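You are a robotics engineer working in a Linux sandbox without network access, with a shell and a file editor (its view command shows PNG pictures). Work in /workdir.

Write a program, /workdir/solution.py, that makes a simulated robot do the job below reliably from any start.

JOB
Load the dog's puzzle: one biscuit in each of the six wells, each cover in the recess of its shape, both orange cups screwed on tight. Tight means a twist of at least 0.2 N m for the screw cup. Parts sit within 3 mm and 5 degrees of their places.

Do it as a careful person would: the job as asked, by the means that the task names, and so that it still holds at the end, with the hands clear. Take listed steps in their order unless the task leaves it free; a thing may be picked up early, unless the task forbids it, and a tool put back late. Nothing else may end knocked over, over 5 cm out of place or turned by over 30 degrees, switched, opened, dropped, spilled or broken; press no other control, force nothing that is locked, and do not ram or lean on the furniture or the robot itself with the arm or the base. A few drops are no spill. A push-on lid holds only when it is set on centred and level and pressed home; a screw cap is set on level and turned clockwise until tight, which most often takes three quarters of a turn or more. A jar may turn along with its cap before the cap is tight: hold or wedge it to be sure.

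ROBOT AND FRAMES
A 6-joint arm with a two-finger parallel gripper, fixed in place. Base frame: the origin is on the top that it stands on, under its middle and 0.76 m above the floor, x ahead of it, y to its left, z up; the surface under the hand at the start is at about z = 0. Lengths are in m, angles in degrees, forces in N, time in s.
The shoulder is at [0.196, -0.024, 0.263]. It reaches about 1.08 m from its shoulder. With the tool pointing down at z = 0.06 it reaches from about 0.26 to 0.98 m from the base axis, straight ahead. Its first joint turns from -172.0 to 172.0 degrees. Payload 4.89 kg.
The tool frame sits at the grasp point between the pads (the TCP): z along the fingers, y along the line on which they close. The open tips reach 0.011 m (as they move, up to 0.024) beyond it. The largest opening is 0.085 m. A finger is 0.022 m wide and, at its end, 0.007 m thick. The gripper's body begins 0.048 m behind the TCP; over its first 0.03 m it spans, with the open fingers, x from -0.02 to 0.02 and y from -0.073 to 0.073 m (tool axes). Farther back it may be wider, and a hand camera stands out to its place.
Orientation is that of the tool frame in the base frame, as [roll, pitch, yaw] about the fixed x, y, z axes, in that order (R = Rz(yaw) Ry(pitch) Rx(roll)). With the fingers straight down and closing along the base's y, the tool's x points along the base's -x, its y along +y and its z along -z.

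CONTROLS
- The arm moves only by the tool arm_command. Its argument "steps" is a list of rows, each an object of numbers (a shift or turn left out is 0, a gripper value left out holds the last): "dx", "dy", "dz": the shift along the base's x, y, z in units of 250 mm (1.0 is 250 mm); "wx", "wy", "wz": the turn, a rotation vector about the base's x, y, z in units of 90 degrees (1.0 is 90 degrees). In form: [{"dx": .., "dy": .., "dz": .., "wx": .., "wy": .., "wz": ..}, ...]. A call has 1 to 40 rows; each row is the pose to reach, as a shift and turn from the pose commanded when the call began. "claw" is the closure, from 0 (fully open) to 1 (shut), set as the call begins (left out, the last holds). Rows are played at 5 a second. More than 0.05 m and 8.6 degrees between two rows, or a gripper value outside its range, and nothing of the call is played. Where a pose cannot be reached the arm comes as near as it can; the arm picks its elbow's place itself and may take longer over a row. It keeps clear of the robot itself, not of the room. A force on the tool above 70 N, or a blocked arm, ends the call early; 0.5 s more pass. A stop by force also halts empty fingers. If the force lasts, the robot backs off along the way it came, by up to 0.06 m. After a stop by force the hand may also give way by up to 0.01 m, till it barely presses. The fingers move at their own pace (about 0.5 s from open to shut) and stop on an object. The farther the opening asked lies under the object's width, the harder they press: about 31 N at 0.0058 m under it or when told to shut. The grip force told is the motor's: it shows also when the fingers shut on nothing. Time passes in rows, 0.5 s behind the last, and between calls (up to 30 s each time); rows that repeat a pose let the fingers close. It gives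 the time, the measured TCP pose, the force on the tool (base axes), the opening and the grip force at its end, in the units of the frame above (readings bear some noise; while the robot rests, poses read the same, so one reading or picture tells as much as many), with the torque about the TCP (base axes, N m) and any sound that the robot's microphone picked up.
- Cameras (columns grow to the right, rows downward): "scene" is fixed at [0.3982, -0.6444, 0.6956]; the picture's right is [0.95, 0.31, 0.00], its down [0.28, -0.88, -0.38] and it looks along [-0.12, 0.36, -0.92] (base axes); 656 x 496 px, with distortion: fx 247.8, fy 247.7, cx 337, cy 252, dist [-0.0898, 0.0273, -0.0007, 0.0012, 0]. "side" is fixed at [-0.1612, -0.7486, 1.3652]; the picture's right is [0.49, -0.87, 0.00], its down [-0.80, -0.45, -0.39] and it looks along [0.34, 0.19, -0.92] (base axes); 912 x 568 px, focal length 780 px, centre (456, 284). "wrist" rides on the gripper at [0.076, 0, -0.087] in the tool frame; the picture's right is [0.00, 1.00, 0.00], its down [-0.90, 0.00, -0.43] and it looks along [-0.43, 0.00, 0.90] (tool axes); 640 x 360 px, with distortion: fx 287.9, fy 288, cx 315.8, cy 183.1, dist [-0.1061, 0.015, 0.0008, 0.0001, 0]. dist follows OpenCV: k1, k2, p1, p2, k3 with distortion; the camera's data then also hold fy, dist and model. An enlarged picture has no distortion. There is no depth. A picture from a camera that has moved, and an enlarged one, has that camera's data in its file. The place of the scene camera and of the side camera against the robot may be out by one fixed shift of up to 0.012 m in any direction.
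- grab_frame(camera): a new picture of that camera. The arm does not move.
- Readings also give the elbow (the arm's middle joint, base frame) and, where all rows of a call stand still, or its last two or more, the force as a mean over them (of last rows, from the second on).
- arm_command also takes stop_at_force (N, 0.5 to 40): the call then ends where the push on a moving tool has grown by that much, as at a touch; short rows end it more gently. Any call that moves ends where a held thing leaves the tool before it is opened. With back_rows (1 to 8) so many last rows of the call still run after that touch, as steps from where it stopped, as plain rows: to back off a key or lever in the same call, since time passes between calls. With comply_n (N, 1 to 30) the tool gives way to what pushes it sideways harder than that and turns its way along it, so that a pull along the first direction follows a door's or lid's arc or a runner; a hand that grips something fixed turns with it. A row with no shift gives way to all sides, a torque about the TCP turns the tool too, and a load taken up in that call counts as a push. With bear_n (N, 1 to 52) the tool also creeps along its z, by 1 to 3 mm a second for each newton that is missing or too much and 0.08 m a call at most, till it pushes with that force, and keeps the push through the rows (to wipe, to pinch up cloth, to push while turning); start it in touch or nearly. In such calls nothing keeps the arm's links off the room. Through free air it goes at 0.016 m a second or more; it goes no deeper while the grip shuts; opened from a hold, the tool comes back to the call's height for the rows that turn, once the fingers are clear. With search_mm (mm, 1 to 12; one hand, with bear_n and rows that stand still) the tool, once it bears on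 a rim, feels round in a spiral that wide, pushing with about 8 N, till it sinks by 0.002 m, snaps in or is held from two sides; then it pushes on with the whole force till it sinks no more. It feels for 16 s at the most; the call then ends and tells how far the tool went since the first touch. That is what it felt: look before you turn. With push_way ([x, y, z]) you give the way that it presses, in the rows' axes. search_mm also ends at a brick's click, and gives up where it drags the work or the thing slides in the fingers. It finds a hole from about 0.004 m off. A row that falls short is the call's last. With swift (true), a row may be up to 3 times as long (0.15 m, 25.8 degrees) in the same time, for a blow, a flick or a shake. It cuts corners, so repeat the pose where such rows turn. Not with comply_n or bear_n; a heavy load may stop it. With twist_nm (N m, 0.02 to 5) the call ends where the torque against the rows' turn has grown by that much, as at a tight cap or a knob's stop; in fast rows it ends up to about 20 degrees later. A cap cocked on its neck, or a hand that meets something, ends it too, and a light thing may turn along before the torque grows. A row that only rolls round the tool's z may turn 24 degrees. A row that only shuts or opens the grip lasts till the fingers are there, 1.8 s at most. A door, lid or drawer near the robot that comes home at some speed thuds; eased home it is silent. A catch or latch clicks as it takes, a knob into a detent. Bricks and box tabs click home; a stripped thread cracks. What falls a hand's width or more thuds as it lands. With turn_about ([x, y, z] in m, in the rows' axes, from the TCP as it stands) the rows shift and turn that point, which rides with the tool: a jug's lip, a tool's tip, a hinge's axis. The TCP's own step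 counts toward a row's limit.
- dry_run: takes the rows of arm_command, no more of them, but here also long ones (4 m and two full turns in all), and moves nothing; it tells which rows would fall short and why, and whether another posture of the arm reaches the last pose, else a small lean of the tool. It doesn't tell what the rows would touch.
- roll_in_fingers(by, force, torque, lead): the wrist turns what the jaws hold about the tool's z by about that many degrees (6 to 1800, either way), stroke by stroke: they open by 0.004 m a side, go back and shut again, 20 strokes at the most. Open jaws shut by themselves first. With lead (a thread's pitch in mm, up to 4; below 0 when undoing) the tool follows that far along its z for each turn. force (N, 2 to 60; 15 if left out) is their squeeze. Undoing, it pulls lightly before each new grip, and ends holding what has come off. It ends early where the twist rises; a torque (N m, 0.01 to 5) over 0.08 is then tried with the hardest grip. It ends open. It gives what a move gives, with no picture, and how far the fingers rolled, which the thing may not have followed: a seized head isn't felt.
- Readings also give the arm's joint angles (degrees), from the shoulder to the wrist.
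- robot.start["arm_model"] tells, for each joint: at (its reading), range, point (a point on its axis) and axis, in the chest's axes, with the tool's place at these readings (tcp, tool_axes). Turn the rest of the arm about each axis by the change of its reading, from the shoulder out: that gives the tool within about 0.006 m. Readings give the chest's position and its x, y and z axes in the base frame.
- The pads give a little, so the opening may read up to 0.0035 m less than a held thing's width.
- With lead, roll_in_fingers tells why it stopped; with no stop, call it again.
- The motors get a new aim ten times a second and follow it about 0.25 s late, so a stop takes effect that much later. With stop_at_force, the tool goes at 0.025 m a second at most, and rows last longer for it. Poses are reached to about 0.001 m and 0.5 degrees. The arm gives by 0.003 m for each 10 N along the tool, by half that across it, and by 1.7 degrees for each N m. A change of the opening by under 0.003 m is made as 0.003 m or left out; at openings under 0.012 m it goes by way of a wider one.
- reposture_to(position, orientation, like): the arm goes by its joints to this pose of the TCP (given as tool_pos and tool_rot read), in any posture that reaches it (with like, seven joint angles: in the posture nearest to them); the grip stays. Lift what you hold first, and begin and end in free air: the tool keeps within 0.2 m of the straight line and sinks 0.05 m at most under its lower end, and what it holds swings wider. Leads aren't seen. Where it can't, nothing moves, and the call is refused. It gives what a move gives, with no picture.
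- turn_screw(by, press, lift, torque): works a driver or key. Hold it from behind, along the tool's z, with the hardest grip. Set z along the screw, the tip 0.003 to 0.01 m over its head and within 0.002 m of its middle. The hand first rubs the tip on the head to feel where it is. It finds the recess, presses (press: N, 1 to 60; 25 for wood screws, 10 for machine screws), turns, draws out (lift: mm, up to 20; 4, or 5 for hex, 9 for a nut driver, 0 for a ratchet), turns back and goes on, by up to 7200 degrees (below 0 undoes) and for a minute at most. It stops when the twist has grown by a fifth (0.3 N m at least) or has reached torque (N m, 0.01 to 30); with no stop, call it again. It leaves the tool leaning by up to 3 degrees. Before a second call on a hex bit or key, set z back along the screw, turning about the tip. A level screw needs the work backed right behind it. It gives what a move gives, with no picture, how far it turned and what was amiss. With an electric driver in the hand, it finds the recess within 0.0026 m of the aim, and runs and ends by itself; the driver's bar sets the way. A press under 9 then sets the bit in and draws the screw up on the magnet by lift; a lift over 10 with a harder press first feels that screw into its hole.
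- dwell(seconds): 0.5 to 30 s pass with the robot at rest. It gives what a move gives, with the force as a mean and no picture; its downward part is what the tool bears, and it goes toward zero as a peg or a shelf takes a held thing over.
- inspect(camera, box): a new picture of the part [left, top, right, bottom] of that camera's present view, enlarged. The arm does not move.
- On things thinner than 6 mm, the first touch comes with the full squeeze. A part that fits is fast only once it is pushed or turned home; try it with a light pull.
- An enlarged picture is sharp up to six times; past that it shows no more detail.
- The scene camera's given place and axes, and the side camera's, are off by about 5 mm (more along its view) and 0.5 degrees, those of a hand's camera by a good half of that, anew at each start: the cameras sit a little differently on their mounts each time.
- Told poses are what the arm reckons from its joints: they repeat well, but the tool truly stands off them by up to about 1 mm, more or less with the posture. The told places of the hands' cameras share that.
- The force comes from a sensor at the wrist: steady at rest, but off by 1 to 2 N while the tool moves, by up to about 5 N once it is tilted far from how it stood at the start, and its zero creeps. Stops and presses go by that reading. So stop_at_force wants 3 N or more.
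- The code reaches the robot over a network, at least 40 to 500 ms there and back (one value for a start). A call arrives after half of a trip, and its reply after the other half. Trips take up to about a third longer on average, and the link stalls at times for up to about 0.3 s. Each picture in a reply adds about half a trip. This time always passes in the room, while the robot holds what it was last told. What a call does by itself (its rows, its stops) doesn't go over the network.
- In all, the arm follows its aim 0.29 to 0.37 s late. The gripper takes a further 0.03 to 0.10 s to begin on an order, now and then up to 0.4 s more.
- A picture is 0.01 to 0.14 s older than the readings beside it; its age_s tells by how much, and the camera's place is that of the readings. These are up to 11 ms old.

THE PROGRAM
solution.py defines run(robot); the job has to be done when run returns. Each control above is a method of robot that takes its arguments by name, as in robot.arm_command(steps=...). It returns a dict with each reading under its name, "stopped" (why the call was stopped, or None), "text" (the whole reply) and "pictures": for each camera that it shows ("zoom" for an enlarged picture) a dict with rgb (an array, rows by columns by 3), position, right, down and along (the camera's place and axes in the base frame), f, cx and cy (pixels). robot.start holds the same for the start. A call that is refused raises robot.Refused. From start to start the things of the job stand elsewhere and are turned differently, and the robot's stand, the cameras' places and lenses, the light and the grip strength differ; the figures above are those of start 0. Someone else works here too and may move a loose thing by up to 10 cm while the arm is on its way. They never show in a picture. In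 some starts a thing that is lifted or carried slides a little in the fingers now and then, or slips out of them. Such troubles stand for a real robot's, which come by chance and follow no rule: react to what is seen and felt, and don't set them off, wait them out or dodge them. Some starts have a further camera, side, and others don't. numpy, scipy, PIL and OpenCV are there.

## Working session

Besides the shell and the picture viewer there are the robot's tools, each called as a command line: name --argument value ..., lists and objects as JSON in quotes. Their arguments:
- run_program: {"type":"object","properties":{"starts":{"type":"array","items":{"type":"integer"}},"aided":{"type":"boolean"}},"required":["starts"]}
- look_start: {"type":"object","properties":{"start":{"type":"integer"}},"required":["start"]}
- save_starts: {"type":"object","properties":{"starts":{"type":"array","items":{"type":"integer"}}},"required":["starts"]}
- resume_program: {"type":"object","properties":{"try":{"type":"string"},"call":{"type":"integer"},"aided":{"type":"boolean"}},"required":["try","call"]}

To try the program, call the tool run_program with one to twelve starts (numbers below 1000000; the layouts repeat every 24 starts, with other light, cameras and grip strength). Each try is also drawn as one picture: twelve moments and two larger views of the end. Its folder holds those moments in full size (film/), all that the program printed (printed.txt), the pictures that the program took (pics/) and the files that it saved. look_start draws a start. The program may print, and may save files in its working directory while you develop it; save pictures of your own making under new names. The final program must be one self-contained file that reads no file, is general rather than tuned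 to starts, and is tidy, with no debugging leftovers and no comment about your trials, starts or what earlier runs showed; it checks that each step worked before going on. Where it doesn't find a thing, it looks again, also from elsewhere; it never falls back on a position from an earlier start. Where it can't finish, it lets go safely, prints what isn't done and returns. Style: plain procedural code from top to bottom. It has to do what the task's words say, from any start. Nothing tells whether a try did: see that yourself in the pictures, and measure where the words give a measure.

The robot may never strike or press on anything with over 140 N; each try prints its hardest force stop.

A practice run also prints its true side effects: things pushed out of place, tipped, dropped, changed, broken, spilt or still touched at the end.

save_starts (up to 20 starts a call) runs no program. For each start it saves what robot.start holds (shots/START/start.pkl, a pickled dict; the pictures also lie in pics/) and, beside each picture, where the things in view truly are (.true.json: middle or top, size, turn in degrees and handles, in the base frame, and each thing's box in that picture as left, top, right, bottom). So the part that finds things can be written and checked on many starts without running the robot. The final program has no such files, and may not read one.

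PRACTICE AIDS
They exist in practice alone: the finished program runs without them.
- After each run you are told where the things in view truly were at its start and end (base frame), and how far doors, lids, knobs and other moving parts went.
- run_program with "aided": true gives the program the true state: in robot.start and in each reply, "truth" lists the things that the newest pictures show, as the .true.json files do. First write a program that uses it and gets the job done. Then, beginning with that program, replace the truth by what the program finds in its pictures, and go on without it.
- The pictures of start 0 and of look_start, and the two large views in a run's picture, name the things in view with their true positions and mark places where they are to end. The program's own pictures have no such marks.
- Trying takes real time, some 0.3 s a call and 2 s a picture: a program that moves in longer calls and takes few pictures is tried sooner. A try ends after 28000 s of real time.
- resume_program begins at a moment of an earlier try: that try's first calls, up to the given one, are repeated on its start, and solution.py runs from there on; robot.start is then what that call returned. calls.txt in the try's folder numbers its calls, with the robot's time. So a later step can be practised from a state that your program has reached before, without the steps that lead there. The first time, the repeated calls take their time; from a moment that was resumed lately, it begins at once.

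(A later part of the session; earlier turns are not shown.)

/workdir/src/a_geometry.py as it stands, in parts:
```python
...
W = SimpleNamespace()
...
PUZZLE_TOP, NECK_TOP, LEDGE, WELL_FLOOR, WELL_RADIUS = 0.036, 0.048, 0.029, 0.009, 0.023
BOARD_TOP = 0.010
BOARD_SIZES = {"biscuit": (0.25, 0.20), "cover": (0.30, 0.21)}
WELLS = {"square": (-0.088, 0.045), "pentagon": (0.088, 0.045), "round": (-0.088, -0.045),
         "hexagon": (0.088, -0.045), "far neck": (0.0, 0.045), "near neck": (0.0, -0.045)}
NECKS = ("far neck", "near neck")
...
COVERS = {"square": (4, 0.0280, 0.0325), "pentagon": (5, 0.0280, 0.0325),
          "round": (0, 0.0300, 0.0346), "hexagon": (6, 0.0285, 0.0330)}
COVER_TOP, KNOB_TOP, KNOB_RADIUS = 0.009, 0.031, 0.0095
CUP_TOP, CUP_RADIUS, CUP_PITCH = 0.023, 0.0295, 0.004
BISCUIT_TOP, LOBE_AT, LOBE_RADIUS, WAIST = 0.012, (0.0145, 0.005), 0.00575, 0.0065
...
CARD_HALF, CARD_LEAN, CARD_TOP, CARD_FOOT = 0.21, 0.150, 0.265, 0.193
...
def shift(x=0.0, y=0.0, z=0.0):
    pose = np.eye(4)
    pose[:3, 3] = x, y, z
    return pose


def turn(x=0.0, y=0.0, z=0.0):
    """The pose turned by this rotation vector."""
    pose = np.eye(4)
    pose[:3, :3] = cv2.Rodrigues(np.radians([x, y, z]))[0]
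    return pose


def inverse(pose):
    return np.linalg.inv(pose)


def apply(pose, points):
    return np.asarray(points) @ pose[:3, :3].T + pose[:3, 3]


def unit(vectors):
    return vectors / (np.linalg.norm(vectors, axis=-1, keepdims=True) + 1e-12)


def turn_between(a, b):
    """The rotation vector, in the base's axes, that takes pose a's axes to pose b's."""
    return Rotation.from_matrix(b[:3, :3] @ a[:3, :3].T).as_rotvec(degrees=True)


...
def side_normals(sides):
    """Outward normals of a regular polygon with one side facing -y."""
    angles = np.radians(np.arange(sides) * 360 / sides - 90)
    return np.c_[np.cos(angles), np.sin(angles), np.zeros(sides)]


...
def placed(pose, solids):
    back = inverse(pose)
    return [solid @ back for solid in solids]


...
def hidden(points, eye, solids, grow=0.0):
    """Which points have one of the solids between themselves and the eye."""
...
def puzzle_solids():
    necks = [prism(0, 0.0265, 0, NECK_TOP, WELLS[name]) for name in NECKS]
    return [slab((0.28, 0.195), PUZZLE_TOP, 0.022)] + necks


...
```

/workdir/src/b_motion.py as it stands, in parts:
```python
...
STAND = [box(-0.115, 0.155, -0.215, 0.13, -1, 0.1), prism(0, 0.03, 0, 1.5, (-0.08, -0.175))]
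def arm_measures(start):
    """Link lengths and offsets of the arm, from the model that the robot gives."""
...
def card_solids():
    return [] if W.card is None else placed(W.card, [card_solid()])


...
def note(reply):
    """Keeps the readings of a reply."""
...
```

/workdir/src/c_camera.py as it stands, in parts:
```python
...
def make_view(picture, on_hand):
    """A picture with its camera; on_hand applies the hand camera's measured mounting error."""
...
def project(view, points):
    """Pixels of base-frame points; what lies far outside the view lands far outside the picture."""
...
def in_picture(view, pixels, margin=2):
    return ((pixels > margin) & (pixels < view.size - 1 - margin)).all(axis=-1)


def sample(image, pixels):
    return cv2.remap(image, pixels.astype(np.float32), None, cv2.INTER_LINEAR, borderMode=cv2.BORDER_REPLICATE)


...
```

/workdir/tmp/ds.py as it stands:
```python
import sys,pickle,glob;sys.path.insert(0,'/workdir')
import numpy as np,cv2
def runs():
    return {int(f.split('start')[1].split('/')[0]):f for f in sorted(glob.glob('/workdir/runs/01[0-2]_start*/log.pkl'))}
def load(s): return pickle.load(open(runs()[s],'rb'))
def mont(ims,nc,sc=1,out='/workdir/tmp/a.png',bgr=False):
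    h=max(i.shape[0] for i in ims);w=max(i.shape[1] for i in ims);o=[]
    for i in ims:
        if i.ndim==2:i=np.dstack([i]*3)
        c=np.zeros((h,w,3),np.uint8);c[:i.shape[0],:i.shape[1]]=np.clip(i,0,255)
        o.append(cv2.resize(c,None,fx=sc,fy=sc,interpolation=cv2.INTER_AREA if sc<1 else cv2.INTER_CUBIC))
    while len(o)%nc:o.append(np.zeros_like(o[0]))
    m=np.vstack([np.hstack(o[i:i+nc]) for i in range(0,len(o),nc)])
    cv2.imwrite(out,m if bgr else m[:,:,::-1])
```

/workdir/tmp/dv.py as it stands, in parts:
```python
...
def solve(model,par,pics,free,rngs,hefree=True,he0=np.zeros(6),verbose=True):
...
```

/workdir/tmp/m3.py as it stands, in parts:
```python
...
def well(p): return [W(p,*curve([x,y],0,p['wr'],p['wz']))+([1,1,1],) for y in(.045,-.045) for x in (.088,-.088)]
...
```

```bash
cd /workdir
cat > src/d_fit.py <<'E'
# ---------------------------------------------------------------- edge models
# A model has a row for each point on an edge: place (0:3), outward normal (3:6), when it shows (6),
# how far the thing's colour reaches inward (7), and which change of log colour to expect inward (8:11).

ALWAYS, FAR_SIDE, NEAR_SIDE = 0, 1, -1
ANY_CHANGE, LIGHTER, REDDER = np.zeros(3), np.full(3, 0.33), np.array([1.4, -2.2, 0.8])
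TINTS = {"square": np.array([1.0, -1.4, 0.4]), "pentagon": np.array([-0.8, 0.9, -0.1]),
         "round": np.array([-0.3, 1.3, -1.0]), "hexagon": np.array([-0.7, 0.0, 0.7]),
         "cup": np.array([1.3, 0.0, -0.9]), "biscuit": np.array([-1.0, 2.4, -0.4])}
SHEET = np.hypot(CARD_LEAN, CARD_TOP)
CARD_FACE = turn(x=np.degrees(np.arctan2(CARD_TOP, CARD_LEAN)))


def edge_rows(points, normals, height, change, shows=ALWAYS, depth=1.0):
    rows = np.tile([0, 0, height, 0, 0, 0, shows, depth, *change], (len(points), 1)).astype(float)
    rows[:, :2], rows[:, 3:5] = points, normals
    return rows


def circle(radius, count, at=(0.0, 0.0), first=0.0, last=360.0):
    angles = np.radians(first + (np.arange(count) + 0.5) / count * (last - first))
    normals = np.c_[np.cos(angles), np.sin(angles)]
    return at + radius * normals, normals


def outline(sides, apothem, at=(0.0, 0.0)):
    if not sides:
        return circle(apothem, 36, at)
    shares = np.tile(np.linspace(-0.85, 0.85, 36 // sides), sides) * np.tan(np.pi / sides)
    normals = np.repeat(side_normals(sides)[:, :2], 36 // sides, axis=0)
    return at + apothem * (normals + shares[:, None] * normals[:, ::-1] * [-1, 1]), normals


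def rectangle(size, at=(0.0, 0.0)):
    points, normals = outline(4, 0.5)
    return at + points * size, normals


def biscuit_edges():
    quarter = np.vstack([
        edge_rows(*circle(LOBE_RADIUS, 8, LOBE_AT, -50, 155), BISCUIT_TOP, ANY_CHANGE, depth=0.004),
        edge_rows([[x, WAIST] for x in (0.001, 0.004, 0.007)], [0, 1], BISCUIT_TOP, ANY_CHANGE, depth=0.004)])
    rows = [quarter * [sx, sy, 1, sx, sy, 1, 1, 1, 1, 1, 1] for sx, sy in product((-1, 1), repeat=2)]
    dots = [edge_rows(*circle(0.001, 4, (x, 0)), BISCUIT_TOP, -LIGHTER, depth=0.001) for x in (-0.008, 0, 0.008)]
    return np.vstack(rows + dots)


def cover_edges(kind):
    sides, apothem, _ = COVERS[kind]
    return np.vstack([edge_rows(*outline(sides, apothem), COVER_TOP - 0.0003, TINTS[kind], FAR_SIDE, 0.008),
                      edge_rows(*outline(sides, apothem), 0.0003, TINTS[kind], NEAR_SIDE, 0.008),
                      edge_rows(*circle(KNOB_RADIUS, 24), KNOB_TOP - 0.001, -TINTS[kind], FAR_SIDE, 0.008)])


def cup_edges():
    dots = [edge_rows(*circle(0.0019, 4, at), CUP_TOP, -LIGHTER, depth=0.0019) for at in circle(0.012, 6)[0]]
    return np.vstack([edge_rows(*circle(CUP_RADIUS, 48), CUP_TOP - 0.002, TINTS["cup"], FAR_SIDE, 0.008),
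                      edge_rows(*circle(CUP_RADIUS, 24), 0.0005, TINTS["cup"], NEAR_SIDE, 0.008)] + dots)


def puzzle_edges():
    painted = [edge_rows(*outline(sides, apothem, WELLS[kind]), PUZZLE_TOP, TINTS[kind], depth=0.0017)
               for kind, (sides, _, apothem) in COVERS.items()]
    mouths = [edge_rows(*circle(WELL_RADIUS, 24, WELLS[name]), NECK_TOP, -LIGHTER, NEAR_SIDE) for name in NECKS]
    return np.vstack(painted + mouths)


def puzzle_sketch():
    wells = [edge_rows(*circle(0.026, 6, at), PUZZLE_TOP, -LIGHTER) for at in WELLS.values()]
    return np.vstack([edge_rows(*rectangle((0.28, 0.195)), PUZZLE_TOP, LIGHTER)] + wells)


EDGES = {"biscuit": biscuit_edges(), "cup": cup_edges(), **{kind: cover_edges(kind) for kind in COVERS},
         "puzzle": puzzle_edges(), "puzzle sketch": puzzle_sketch(),
         "card": edge_rows(*rectangle((2 * CARD_HALF, SHEET), (0, SHEET / 2)), 0.0, [-0.3, 0.0, 0.7], depth=0.005),
         **{name: edge_rows(*rectangle(size), BOARD_TOP, REDDER) for name, size in BOARD_SIZES.items()}}


# ---------------------------------------------------------------- fitting a model to pictures

FLAT, RAISED, FREE = np.array([[1, 1, 0, 0, 0, 1], [1, 1, 1, 0, 0, 1], [1, 1, 1, 1, 1, 1]])


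def pixel_size(view, points):
    return np.linalg.norm(points - view.camera[:3, 3], axis=-1) / view.focal[0]


def facing_right(edges, points, normals, view):
    """Which edge points lie on the side of the thing where they show against the background."""
    return edges[:, 6] * ((points - view.camera[:3, 3]) * normals).sum(axis=-1) >= 0


def strength(edges, change):
    """How strongly these changes of log colour (last axis) are the ones that the edges (next to last) expect."""
    return np.where(edges[:, 8:].any(axis=1), (change * edges[:, 8:]).sum(axis=-1),
                    0.6 * np.linalg.norm(change, axis=-1))


def unhidden(edges, pose, view, screens):
    points = apply(pose, edges[:, :3])
    return edges[~hidden(points, view.camera[:3, 3], view.hand + screens, 0.0005)]


def match(edges, poses, view, reach):
    """For each pose: how well the view shows the edges within `reach`, summed, and how many lie in the view."""
    points = edges[:, :3] @ poses[:, :3, :3].transpose(0, 2, 1) + poses[:, None, :3, 3]
    normals = edges[:, 3:6] @ poses[:, :3, :3].transpose(0, 2, 1)
    reach = np.maximum(reach, 1.5 * pixel_size(view, poses[:, None, :3, 3]))
    inner = project(view, points - normals * np.minimum(reach, edges[:, 7])[..., None])
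    outer = project(view, points + normals * reach[..., None])
    seen = in_picture(view, inner) & in_picture(view, outer) & facing_right(edges, points, normals, view)
    inside = sample(view.image, inner)
    shown = np.tanh(strength(edges, inside - sample(view.image, outer)) / 0.25)
    plain = ~edges[:, 8:].any(axis=1)
    if plain.any():
        unlike = inside[:, plain] - np.median(inside[:, plain], axis=1, keepdims=True)
        shown[:, plain] *= 1.3 * np.exp(-(unlike ** 2).sum(axis=-1) / 0.04) - 0.3
    return (shown * seen).sum(axis=1), seen.sum(axis=1)


def scores(models, poses, views, reach):
    """The mean match of each pose over the views; a pose that is little seen scores low."""
    results = []
    for first in range(0, len(poses), 4000):
        total, count = np.sum([match(edges, poses[first:first + 4000], view, reach)
                               for edges, view in zip(models, views) if len(edges)], axis=0)
        results.append(total / (count + 12))
    return np.concatenate(results)


def nudged(poses, steps):
    """The poses shifted and turned (in radians) about their own places, in the base's axes."""
    moved = np.broadcast_to(poses, (len(steps), 4, 4)).copy()
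    moved[:, :3, :3] = Rotation.from_rotvec(steps[:, 3:]).as_matrix() @ moved[:, :3, :3]
    moved[:, :3, 3] += steps[:, :3]
    return moved


def pose_grid(pose, half, step, yaws):
    span = np.arange(-half, half + step / 2, step)
    return nudged(pose, np.array([[x, y, 0, 0, 0, np.radians(yaw)] for x, y, yaw in product(span, span, yaws)]))


def search(model, views, poses, spread, finest, free=FLAT, screens=()):
    """Breeds the best of the poses, ever more finely; gives the winner and its score."""
    edges = EDGES[model]
    size = np.linalg.norm(edges[:, :2], axis=1).max()
    models = [edges] * len(views)
    while True:
        marks = scores(models, poses, views, spread)
        best = poses[np.argsort(-marks)[:12]]
        if spread <= finest:
            return best[0], marks.max()
        models = [unhidden(edges, best[0], view, list(screens)) for view in views]
        if not any(map(len, models)):
            return best[0], 0.0
        steps = W.random.normal(size=(12 * 6 * free.sum(), 6)) * free * 0.6 * spread / [1, 1, 1, 0.5 * size, 0.5 * size, size]
        poses = np.vstack([best, nudged(np.repeat(best, 6 * free.sum(), axis=0), steps)])
        spread *= 0.75


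def find_edges(edges, pose, view, reach):
    """Looks across each edge point for its edge; gives the points, the planes they belong in, and weights."""
    points, normals = apply(pose, edges[:, :3]), edges[:, 3:6] @ pose[:3, :3].T
    pixel = pixel_size(view, pose[:3, 3])
    offsets = np.linspace(-1, 1, 41) * (reach + 3 * pixel)
    pixels = project(view, points + offsets[:, None, None] * normals)
    seen = in_picture(view, pixels).all(axis=0) & facing_right(edges, points, normals, view)
    colours = sample(view.image, pixels)
    lag = int(np.clip(np.ceil(1.5 * pixel / (offsets[1] - offsets[0])), 2, 10))
    slopes = strength(edges, colours[:-2 * lag] - colours[2 * lag:])
    offsets = offsets[lag:-lag, None]
    peak = (slopes * (1 - 0.5 * (offsets / offsets[-1]) ** 2)).argmax(axis=0)
    top = slopes[peak, np.arange(len(edges))]
    near = np.maximum(slopes - 0.6 * top, 0) * (abs(np.arange(len(offsets))[:, None] - peak) <= 2 * lag) + 1e-9
    found = points + normals * ((near * offsets).sum(axis=0) / near.sum(axis=0))[:, None]
    planes = unit(np.cross(np.cross(pose[:3, 2], normals), found - view.camera[:3, 3]))
    gaps = ((found - points) * planes).sum(axis=1)
    return points[seen], planes[seen], gaps[seen], np.clip(top / 0.15 - 0.25, 0, 1)[seen]


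def refine(model, views, pose, reach, free=FLAT, screens=(), calibrate=False):
    """Moves the pose till its edges lie on those in the views; gives it and the share of edges that do.

    With `calibrate`, the hand camera's mounting error is solved for as well.
    """
    for reach in reach * np.array([1, 1, 0.6, 0.4, 0.25, 0.15, 0.15]):
        rows, wanted, hits = [np.zeros((0, 12))], [np.zeros(0)], [np.zeros(12)]
        for view in views:
            edges = unhidden(EDGES[model], pose, view, list(screens))
            if len(edges):
                points, planes, gaps, trust = find_edges(edges, pose, view, reach)
                noise = 0.0002 + 0.5 * pixel_size(view, pose[:3, 3])
                weights = np.sqrt(trust / (1 + (gaps / (noise + 0.3 * reach)) ** 2) ** 2) / noise
                eye, axes = view.camera[:3, 3], view.camera[:3, :3]
                rows.append(weights[:, None] * np.c_[planes, np.cross(points - pose[:3, 3], planes),
                                                     -planes @ axes, -np.cross(points - eye, planes) @ axes])
                wanted.append(weights * gaps)
                hits.append((trust > 0.2) & (abs(gaps) < 2 * noise))
        rows = np.vstack(rows) * np.r_[free, [calibrate] * 6]
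        damping = np.diag(np.tile([300, 300, 300, 10, 10, 10], 2)) ** 2
        step = np.linalg.solve(rows.T @ rows + damping, rows.T @ np.concatenate(wanted))
        pose = nudged(pose, step[None, :6])[0]
        if calibrate:
            W.mount_error = W.mount_error @ nudged(np.eye(4), step[None, 6:])[0]
            for view in views:
                view.camera = view.told @ W.mount_error
    return pose, np.concatenate(hits).mean()


E
cat > tmp/lib.py <<'E'
import sys,glob,types
from ds import *
src=''.join(open(f).read() for f in sorted(glob.glob('/workdir/src/[a-y]_*.py')))
exec(compile(src,'sol','exec'),globals())
np.set_printoptions(precision=2,suppress=True,linewidth=200)
def init(L):
    W.mount_error=np.eye(4);W.table=0.0;W.clutter=[];W.card=None;W.boards={};W.puzzle=None;W.parts=[];W.held=None
    W.random=np.random.default_rng(0);note(L['start']);W.arm=arm_measures(L['start'])
def view_of(e):
    W.tool=e['tool'];W.opening=e['opening'];v=make_view(e['pic'],True);v.rgb=e['pic']['rgb'];return v
def draw(v,model,pose,im=None,col=(255,0,255),screens=[]):
    im=v.rgb.copy() if im is None else im
    e=unhidden(EDGES[model],pose,v,screens);p=apply(pose,e[:,:3]);n=e[:,3:6]@pose[:3,:3].T
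    for q in project(v,p[facing_right(e,p,n,v)]):cv2.circle(im,(int(q[0]*8),int(q[1]*8)),10,col,-1,cv2.LINE_AA,3)
    return im
def yaw_of(p):return np.degrees(np.arctan2(p[1,0],p[0,0]))
def wrap(a,p=360):return (a+p/2)%p-p/2
E
cat > tmp/t1.py <<'E'
from lib import *
import time
cal={}
for s in runs():
    L=load(s)
    if 'start' not in L:continue
    init(L);T=L['truth'];V=[view_of(e) for e in L['log'] if not isinstance(e['tag'],tuple)]
    if s==33:print([ (e['pic']['along']@e['tool'][:3,:3]).round(3) for e in L['log'][-3:]])
    t0=time.time()
    here=shift(*L['start']['tool_pos'][:2])
    pz,sc=search('puzzle sketch',V[:1],pose_grid(here,0.5,0.02,range(0,180,10)),0.012,0.004)
    res=[search('puzzle',V[:4],np.array([pz@turn(z=a)]),0.006,0.002) for a in(0,180)]
    pz=max(res,key=lambda r:r[1])[0]
    pz,q=refine('puzzle',V[:4],pz,0.006,calibrate=True);pz,q=refine('puzzle',V[:4],pz,0.003,calibrate=True)
    for v in V:v.camera=v.told@W.mount_error
    t=[t for t in T if t['name']=='dog puzzle'][0]
    print(s,'pz %.2f'%sc,np.array([r[1] for r in res]),'q %.2f'%q,(pz[:2,3]-t['centre'][:2])*1e3,round(wrap(yaw_of(pz)-t['yaw']),1),'he',W.mount_error[:3,3]*1e3,turn_between(np.eye(4),W.mount_error),'%.1fs'%(time.time()-t0),end=' ')
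    t0=time.time()
    P=pose_grid(pz@CARD_FACE,0.4,0.02,range(0,360,5))
    loc=np.einsum('nij,ni->nj',P[:,:3,:3],pz[:3,3]-P[:,:3,3]);P=P[(loc[:,1]<0)&(abs(loc[:,0])<0.25)]
    c,sc=search('card',V[:1],P,0.015,0.002);c,q=refine('card',V[:4],c,0.004);c=c@inverse(CARD_FACE)
    t=[t for t in T if t['name']=='leaflet']
    print('card %.2f %.2f'%(sc,q),*([(apply(inverse(c),t[0]['centre'])[:2]-[0,.0965])*1e3,round(wrap(yaw_of(c)-t[0]['yaw']),1)] if t else []),'%.1fs'%(time.time()-t0))
    cal[s]=dict(he=W.mount_error,pz=pz,card=c)
pickle.dump(cal,open('cal.pkl','wb'))
E
cd tmp; sed -i 's#01\[0-2\]_start#01[01]_start#' ds.py; python t1.py
```

```text
[array([-0.43, -0.  ,  0.9 ]), array([-0.43,  0.  ,  0.9 ]), array([-0.43, -0.  ,  0.9 ])]Traceback (most recent call last):
  File "/workdir/tmp/t1.py", line 12, in <module>
    res=[search('puzzle',V[:4],np.array([pz@turn(z=a)]),0.006,0.002) for a in(0,180)]
         ~~~~~~^^^^^^^^^^^^^^^^^^^^^^^^^^^^^^^^^^^^^^^^^^^^^^^^^^^^^
  File "sol", line 631, in search
  File "sol", line 606, in nudged
    return _broadcast_to(array, shape, subok=subok, readonly=True)
    it = np.nditer(
        (array,), flags=['multi_index', 'refs_ok', 'zerosize_ok'] + extras,
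        op_flags=['readonly'], itershape=shape, order='C')
ValueError: operands could not be broadcast together with remapped shapes [original->remapped]: (18,4,4)  and requested shape (216,4,4)
```

```bash
cd /workdir && python - <<'E'
p='src/d_fit.py';s=open(p).read()
s=s.replace('''        steps = W.random.normal(size=(12 * 6 * free.sum(), 6)) * free * 0.6 * spread / [1, 1, 1, 0.5 * size, 0.5 * size, size]
        poses = np.vstack([best, nudged(np.repeat(best, 6 * free.sum(), axis=0), steps)])
''','''        parents = best[np.arange(70 * free.sum()) % len(best)]
        steps = W.random.normal(size=(len(parents), 6)) * free * spread / [1.6, 1.6, 1.6, size, size, 1.6 * size]
        poses = np.vstack([best, nudged(parents, steps)])
''')
open(p,'w').write(s)
E
cd tmp; python t1.py
```

```text
[array([-0.43, -0.  ,  0.9 ]), array([-0.43,  0.  ,  0.9 ]), array([-0.43, -0.  ,  0.9 ])]
33 pz 0.65 [0.45 0.12] q 0.98 [-1.59 -0.75] -0.7 he [-1.45 -2.89  4.09] [ 0.13 -0.23  0.7 ] 1.2s card 0.61 0.78 [ 1.93 -0.74] -0.1 0.5s
37 pz 0.63 [0.61 0.14] q 0.98 [ 0.33 -1.38] 0.7 he [-0.63 -1.25 -2.38] [ 0.09  0.23 -0.1 ] 1.2s card 0.58 0.74 [3.72 2.98] 0.7 0.5s
24 pz 0.65 [0.15 0.55] q 0.98 [-1.15 -0.61] 0.1 he [-2.92  4.17  3.27] [ 0.55  0.28 -0.49] 1.1s card 0.52 0.73 [-0.1  -0.62] 0.9 0.5s
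25 pz 0.63 [0.85 0.18] q 0.98 [ 0.62 -1.07] -1.5 he [ 1.5   2.35 -0.12] [ 0.31 -0.34  0.76] 1.1s card 0.52 0.72 [-1.14 -1.73] -1.3 0.5s
26 pz 0.62 [0.16 0.73] q 0.98 [ 0.99 -0.14] 0.8 he [-0.67  0.63 -2.08] [ 0.29  0.43 -0.59] 1.1s card 0.53 0.78 [ 2.26 -0.19] 1.2 0.5s
27 pz 0.63 [0.54 0.15] q 0.98 [-0.42 -1.26] 0.1 he [-0.31  2.5  -3.9 ] [ 0.07 -0.38  0.29] 1.2s card 0.48 0.66 [0.64 0.95] -0.1 0.6s
28 pz 0.62 [0.1  0.37] q 0.98 [ 1.71 -0.13] -1.0 he [ 2.73 -1.65  0.77] [ 0.35 -0.4   0.75] 1.1s card 0.49 0.71 [-8.73 -2.91] -0.3 0.5s
30 pz 0.63 [0.51 0.11] q 0.98 [ 1.6  -1.69] -0.5 he [ 2.22  0.31 -3.83] [-0.14  0.03  0.42] 1.1s card 0.58 0.76 [-3.37  1.02] 0.4 0.5s
34 pz 0.62 [0.79 0.18] q 0.98 [-0.96  0.16] 0.3 he [-1.18 -0.79 -0.29] [-0.06  0.04 -0.2 ] 1.1s card 0.56 0.77 [ 4.37 -0.27] 0.1 0.5s
36 pz 0.62 [0.48 0.13] q 0.98 [ 0.61 -1.24] 0.7 he [-3.99  0.42 -0.94] [-0.22  0.4  -0.71] 1.1s card 0.57 0.73 [7.14 0.75] 1.0 0.5s
44 pz 0.58 [0.82 0.15] q 0.98 [-0.67  1.13] -1.1 he [ 1.96  1.8  -2.95] [ 0.39 -0.64  1.24] 1.0s card 0.52 0.67 [ 0.25 -2.7 ] -0.9 0.5s
46 pz 0.61 [0.6  0.16] q 0.98 [-0.48  1.28] -0.8 he [ 0.89 -0.19  5.87] [ 0.3  -0.25  0.86] 1.0s card 0.42 0.65 [-0.35 -2.52] -0.6 0.4s
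47 pz 0.65 [0.15 0.62] q 0.98 [-1.26  0.37] -0.5 he [3.16 0.5  0.1 ] [ 0.02 -0.26  0.51] 1.0s card 0.53 0.73 [1.2  0.34] 0.1 0.5s
```

```bash
cd /workdir && python - <<'E'
p='src/d_fit.py';s=open(p).read()
s=s.replace('''        damping = np.diag(np.tile([300, 300, 300, 10, 10, 10], 2)) ** 2
        step = np.linalg.solve(rows.T @ rows + damping, rows.T @ np.concatenate(wanted))
''','''        stiffness = np.repeat([300, 10, 1000, 1200], 3) ** 2
        mounting = np.r_[np.zeros(6), W.mount_error[:3, 3], np.radians(turn_between(np.eye(4), W.mount_error))]
        step = np.linalg.solve(rows.T @ rows + np.diag(stiffness),
                               rows.T @ np.concatenate(wanted) - stiffness * mounting)
''')
open(p,'w').write(s)
E
cd tmp; python t1.py | cut -c1-130; sed -i 's/refine(.puzzle.,V\[:4\],pz,0.003/refine("puzzle",V,pz,0.003/' t1.py; python t1.py
```

```text
[array([-0.43, -0.  ,  0.9 ]), array([-0.43,  0.  ,  0.9 ]), array([-0.43, -0.  ,  0.9 ])]
33 pz 0.65 [0.45 0.12] q 0.98 [-1.58 -0.74] 0.0 he [-1.85 -3.17  3.91] [ 0.06 -0.01 -0.  ] 1.1s card 0.62 0.70 [ 4.67 -0.35] 0.4 0
37 pz 0.63 [0.61 0.14] q 0.98 [ 0.32 -1.38] 0.5 he [ 0.3  -1.49 -2.37] [0.04 0.02 0.01] 1.1s card 0.58 0.78 [2.24 2.42] 0.5 0.5s
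24 pz 0.65 [0.15 0.55] q 0.98 [-1.18 -0.56] -0.5 he [-1.92  1.62  3.06] [ 0.03 -0.03 -0.01] 1.0s card 0.52 0.76 [-0.69 -1.38] -0.2
25 pz 0.63 [0.85 0.18] q 0.98 [ 0.64 -1.08] -0.7 he [ 0.49  0.83 -0.14] [0.02 0.03 0.02] 1.1s card 0.52 0.72 [ 2.15 -1.18] -0.5 0.
26 pz 0.62 [0.16 0.73] q 0.98 [ 1.01 -0.16] 0.1 he [ 0.73 -0.43 -2.01] [0.09 0.03 0.  ] 1.1s card 0.53 0.79 [-0.6  -1.59] 0.4 0.5s
27 pz 0.63 [0.54 0.15] q 0.98 [-0.41 -1.24] 0.6 he [-1.75  2.15 -3.83] [-0.   -0.03 -0.  ] 1.1s card 0.49 0.67 [3.26 0.57] 0.1 0.5
28 pz 0.62 [0.1  0.37] q 0.98 [ 1.75 -0.1 ] -0.2 he [ 1.35 -3.13  0.67] [0.04 0.03 0.02] 1.1s card 0.48 0.67 [-4.95 -3.39] 0.3 0.5
30 pz 0.63 [0.51 0.11] q 0.98 [ 1.64 -1.65] -0.2 he [ 2.37  0.63 -3.67] [-0.08  0.08  0.05] 1.1s card 0.59 0.76 [-2.3   1.59] 0.7 
34 pz 0.62 [0.79 0.18] q 0.98 [-0.96  0.16] 0.2 he [-1.08 -0.48 -0.29] [ 0.01 -0.01 -0.02] 1.1s card 0.56 0.77 [ 3.82 -0.41] -0.0 
36 pz 0.62 [0.48 0.13] q 0.98 [ 0.55 -1.29] -0.1 he [-2.57  1.02 -0.66] [-0.09 -0.03 -0.02] 1.1s card 0.58 0.80 [2.8  1.62] 0.1 0.
44 pz 0.58 [0.82 0.15] q 0.98 [-0.69  1.13] 0.4 he [ 0.12 -0.12 -3.09] [ 0.   -0.01 -0.01] 1.1s card 0.51 0.68 [ 5.31 -3.09] 0.7 0
46 pz 0.61 [0.6  0.16] q 0.98 [-0.47  1.29] 0.1 he [ 0.32 -1.45  5.56] [0.03 0.04 0.02] 1.0s card 0.42 0.65 [ 2.56 -3.21] -0.1 0.5
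47 pz 0.65 [0.15 0.62] q 0.98 [-1.3   0.41] 0.1 he [2.24 0.49 0.04] [0.02 0.03 0.02] 1.1s card 0.53 0.72 [4.92 0.95] 0.7 0.5s
[array([-0.43, -0.  ,  0.9 ]), array([-0.43,  0.  ,  0.9 ]), array([-0.43, -0.  ,  0.9 ])]
33 pz 0.65 [0.45 0.12] q 0.99 [-1.59 -0.75] 0.1 he [-1.74 -3.31  3.99] [ 0.03 -0.03 -0.02] 1.1s card 0.62 0.70 [ 4.92 -0.57] 0.2 0.5s
37 pz 0.63 [0.61 0.14] q 0.98 [ 0.31 -1.37] 0.5 he [ 0.38 -1.48 -2.54] [0.04 0.   0.04] 1.1s card 0.58 0.76 [2.3  2.24] 0.5 0.5s
24 pz 0.65 [0.15 0.55] q 0.99 [-1.2  -0.56] -0.5 he [-1.79  1.66  3.24] [ 0.05 -0.07  0.01] 1.2s card 0.52 0.74 [-2.05 -1.36] -0.2 0.5s
25 pz 0.63 [0.85 0.18] q 0.99 [ 0.67 -1.05] -0.6 he [ 0.32  0.99 -0.19] [ 0.05  0.08 -0.07] 1.1s card 0.52 0.72 [ 2.64 -1.11] -0.4 0.5s
26 pz 0.62 [0.16 0.73] q 0.98 [ 0.98 -0.13] 0.1 he [ 0.67 -0.4  -1.86] [0.1  0.03 0.02] 1.1s card 0.53 0.79 [-0.61 -1.55] 0.4 0.5s
27 pz 0.63 [0.54 0.15] q 0.98 [-0.42 -1.24] 0.5 he [-1.56  2.17 -3.73] [ 0.   -0.09  0.07] 1.2s card 0.49 0.70 [2.74 0.58] 0.1 0.5s
28 pz 0.62 [0.1  0.37] q 0.98 [ 1.75 -0.12] 0.0 he [ 1.3  -3.06  0.75] [ 0.06  0.07 -0.15] 1.1s card 0.48 0.64 [-4.43 -3.17] 0.4 0.5s
30 pz 0.63 [0.51 0.11] q 0.98 [ 1.65 -1.65] -0.1 he [ 2.19  0.69 -3.72] [-0.07  0.12  0.01] 1.2s card 0.59 0.76 [-2.17  1.67] 0.8 0.5s
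34 pz 0.62 [0.79 0.18] q 0.98 [-0.98  0.13] 0.1 he [-0.96 -0.63 -0.18] [-0.02 -0.04 -0.01] 1.3s card 0.56 0.77 [ 3.47 -0.4 ] -0.1 0.5s
36 pz 0.62 [0.48 0.13] q 0.99 [ 0.5  -1.34] 0.1 he [-2.55  1.13 -0.64] [-0.08 -0.01 -0.16] 1.2s card 0.58 0.80 [3.05 1.84] 0.3 0.5s
44 pz 0.58 [0.82 0.15] q 0.99 [-0.7   1.14] 0.3 he [ 0.33 -0.1  -3.04] [ 0.01 -0.07  0.07] 1.5s card 0.51 0.68 [ 4.83 -3.05] 0.6 0.6s
46 pz 0.61 [0.6  0.16] q 0.98 [-0.45  1.28] 0.1 he [ 0.08 -1.4   5.58] [0.04 0.09 0.03] 1.3s card 0.42 0.65 [ 2.85 -3.24] -0.0 0.5s
47 pz 0.65 [0.15 0.62] q 0.98 [-1.3   0.46] -0.0 he [ 2.33  0.45 -0.13] [ 0.01 -0.    0.08] 1.4s card 0.53 0.70 [4.63 0.88] 0.6 0.6s
```

```bash
cd /workdir/tmp && cat > t2.py <<'E'
from lib import *
import time
cal=pickle.load(open('cal.pkl','rb'));ims=[]
for s in runs():
    L=load(s);init(L);T=L['truth'];W.mount_error=cal[s]['he'];W.puzzle=cal[s]['pz'];W.card=cal[s]['card']
    E=[e for e in L['log'] if e['tag'] in('card','covers','biscuits')]
    scr=placed(W.puzzle,puzzle_solids())+card_solids()+STAND
    out=[]
    for e in E:
        v=view_of(e)
        for name in BOARD_SIZES:
            if e['tag']!='card' and e['tag'][:3]!=name[:3]:continue
            t=[t for t in T if t['name']==name+' board']
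            if not t:continue
            t=t[0];P=pose_grid(shift(*t['centre'][:2])@shift(.013,.027),0.16,0.015,range(0,180,6))
            b,sc=search(name,[v],P,0.01,0.002,screens=scr);b,q=refine(name,[v],b,0.004,screens=scr)
            out.append('%s%s %.2f %.2f %.0f %.0f'%(e['tag'][:2],name[0],sc,q,np.hypot(*(b[:2,3]-t['centre'][:2]))*1e3,wrap(yaw_of(b)-t['yaw'],180)))
        if e['tag']!='card' and len(ims)<12 and s in(24,26,46,44):
            ims.append(v.rgb)
    print(s,' | '.join(out))
mont(ims,3)
E
python t2.py
```

```text
33 cab 0.22 0.47 4 -0 | cac 0.34 0.62 6 -0 | coc 0.27 0.60 3 0 | coc 0.29 0.62 3 -0 | bib 0.28 0.73 2 0
37 cab 0.22 0.44 6 -0 | cac 0.18 0.28 88 49 | coc 0.20 0.40 2 0 | coc 0.21 0.53 3 0 | bib 0.22 0.51 1 0 | bib 0.20 0.45 1 1
24 cab 0.23 0.50 4 -2 | cac 0.26 0.33 146 9 | coc 0.24 0.51 1 0 | coc 0.29 0.71 1 -0 | bib 0.30 0.64 1 -1 | bib 0.25 0.56 1 -1
25 cab 0.23 0.45 36 -1 | cac 0.24 0.41 8 0 | coc 0.20 0.33 1 -0 | coc 0.26 0.62 0 -0 | bib 0.29 0.69 1 -0
26 cab 0.23 0.48 5 0 | cac 0.24 0.37 6 1 | coc 0.25 0.60 1 0 | coc 0.26 0.64 1 0 | bib 0.26 0.52 1 -0 | bib 0.29 0.69 1 0
27 cab 0.24 0.50 5 -0 | cac 0.24 0.55 4 0 | coc 0.27 0.67 1 0 | coc 0.28 0.63 2 0 | bib 0.24 0.58 2 -0 | bib 0.29 0.71 1 0
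28 cab 0.23 0.49 4 -1 | cac 0.26 0.62 3 -1 | coc 0.22 0.53 1 -0 | coc 0.23 0.60 1 -0 | bib 0.21 0.42 3 -0
30 cab 0.26 0.58 7 -0 | cac 0.30 0.38 35 -58 | coc 0.25 0.59 4 -0 | coc 0.28 0.62 3 -0 | bib 0.25 0.45 3 -0
34 cac 0.30 0.39 4 0 | coc 0.25 0.49 2 -0 | coc 0.27 0.67 1 -0
36 cab 0.26 0.55 4 0 | cac 0.28 0.39 4 0 | coc 0.23 0.42 17 -0 | coc 0.27 0.71 2 -0 | bib 0.25 0.52 3 -0 | bib 0.28 0.60 3 0
44 cab 0.29 0.52 31 0 | cac 0.26 0.35 7 1 | coc 0.15 0.27 2 1 | coc 0.18 0.40 2 1 | bib 0.26 0.67 1 0
46 cab 0.20 0.38 61 89 | cac 0.29 0.53 4 0 | coc 0.21 0.48 1 0 | coc 0.26 0.65 1 0 | bib 0.29 0.65 0 0
47 cab 0.26 0.60 3 -0 | cac 0.20 0.44 7 0 | coc 0.19 0.30 3 0 | coc 0.22 0.58 2 -0 | bib 0.23 0.51 1 0 | bib 0.24 0.54 1 -0
```

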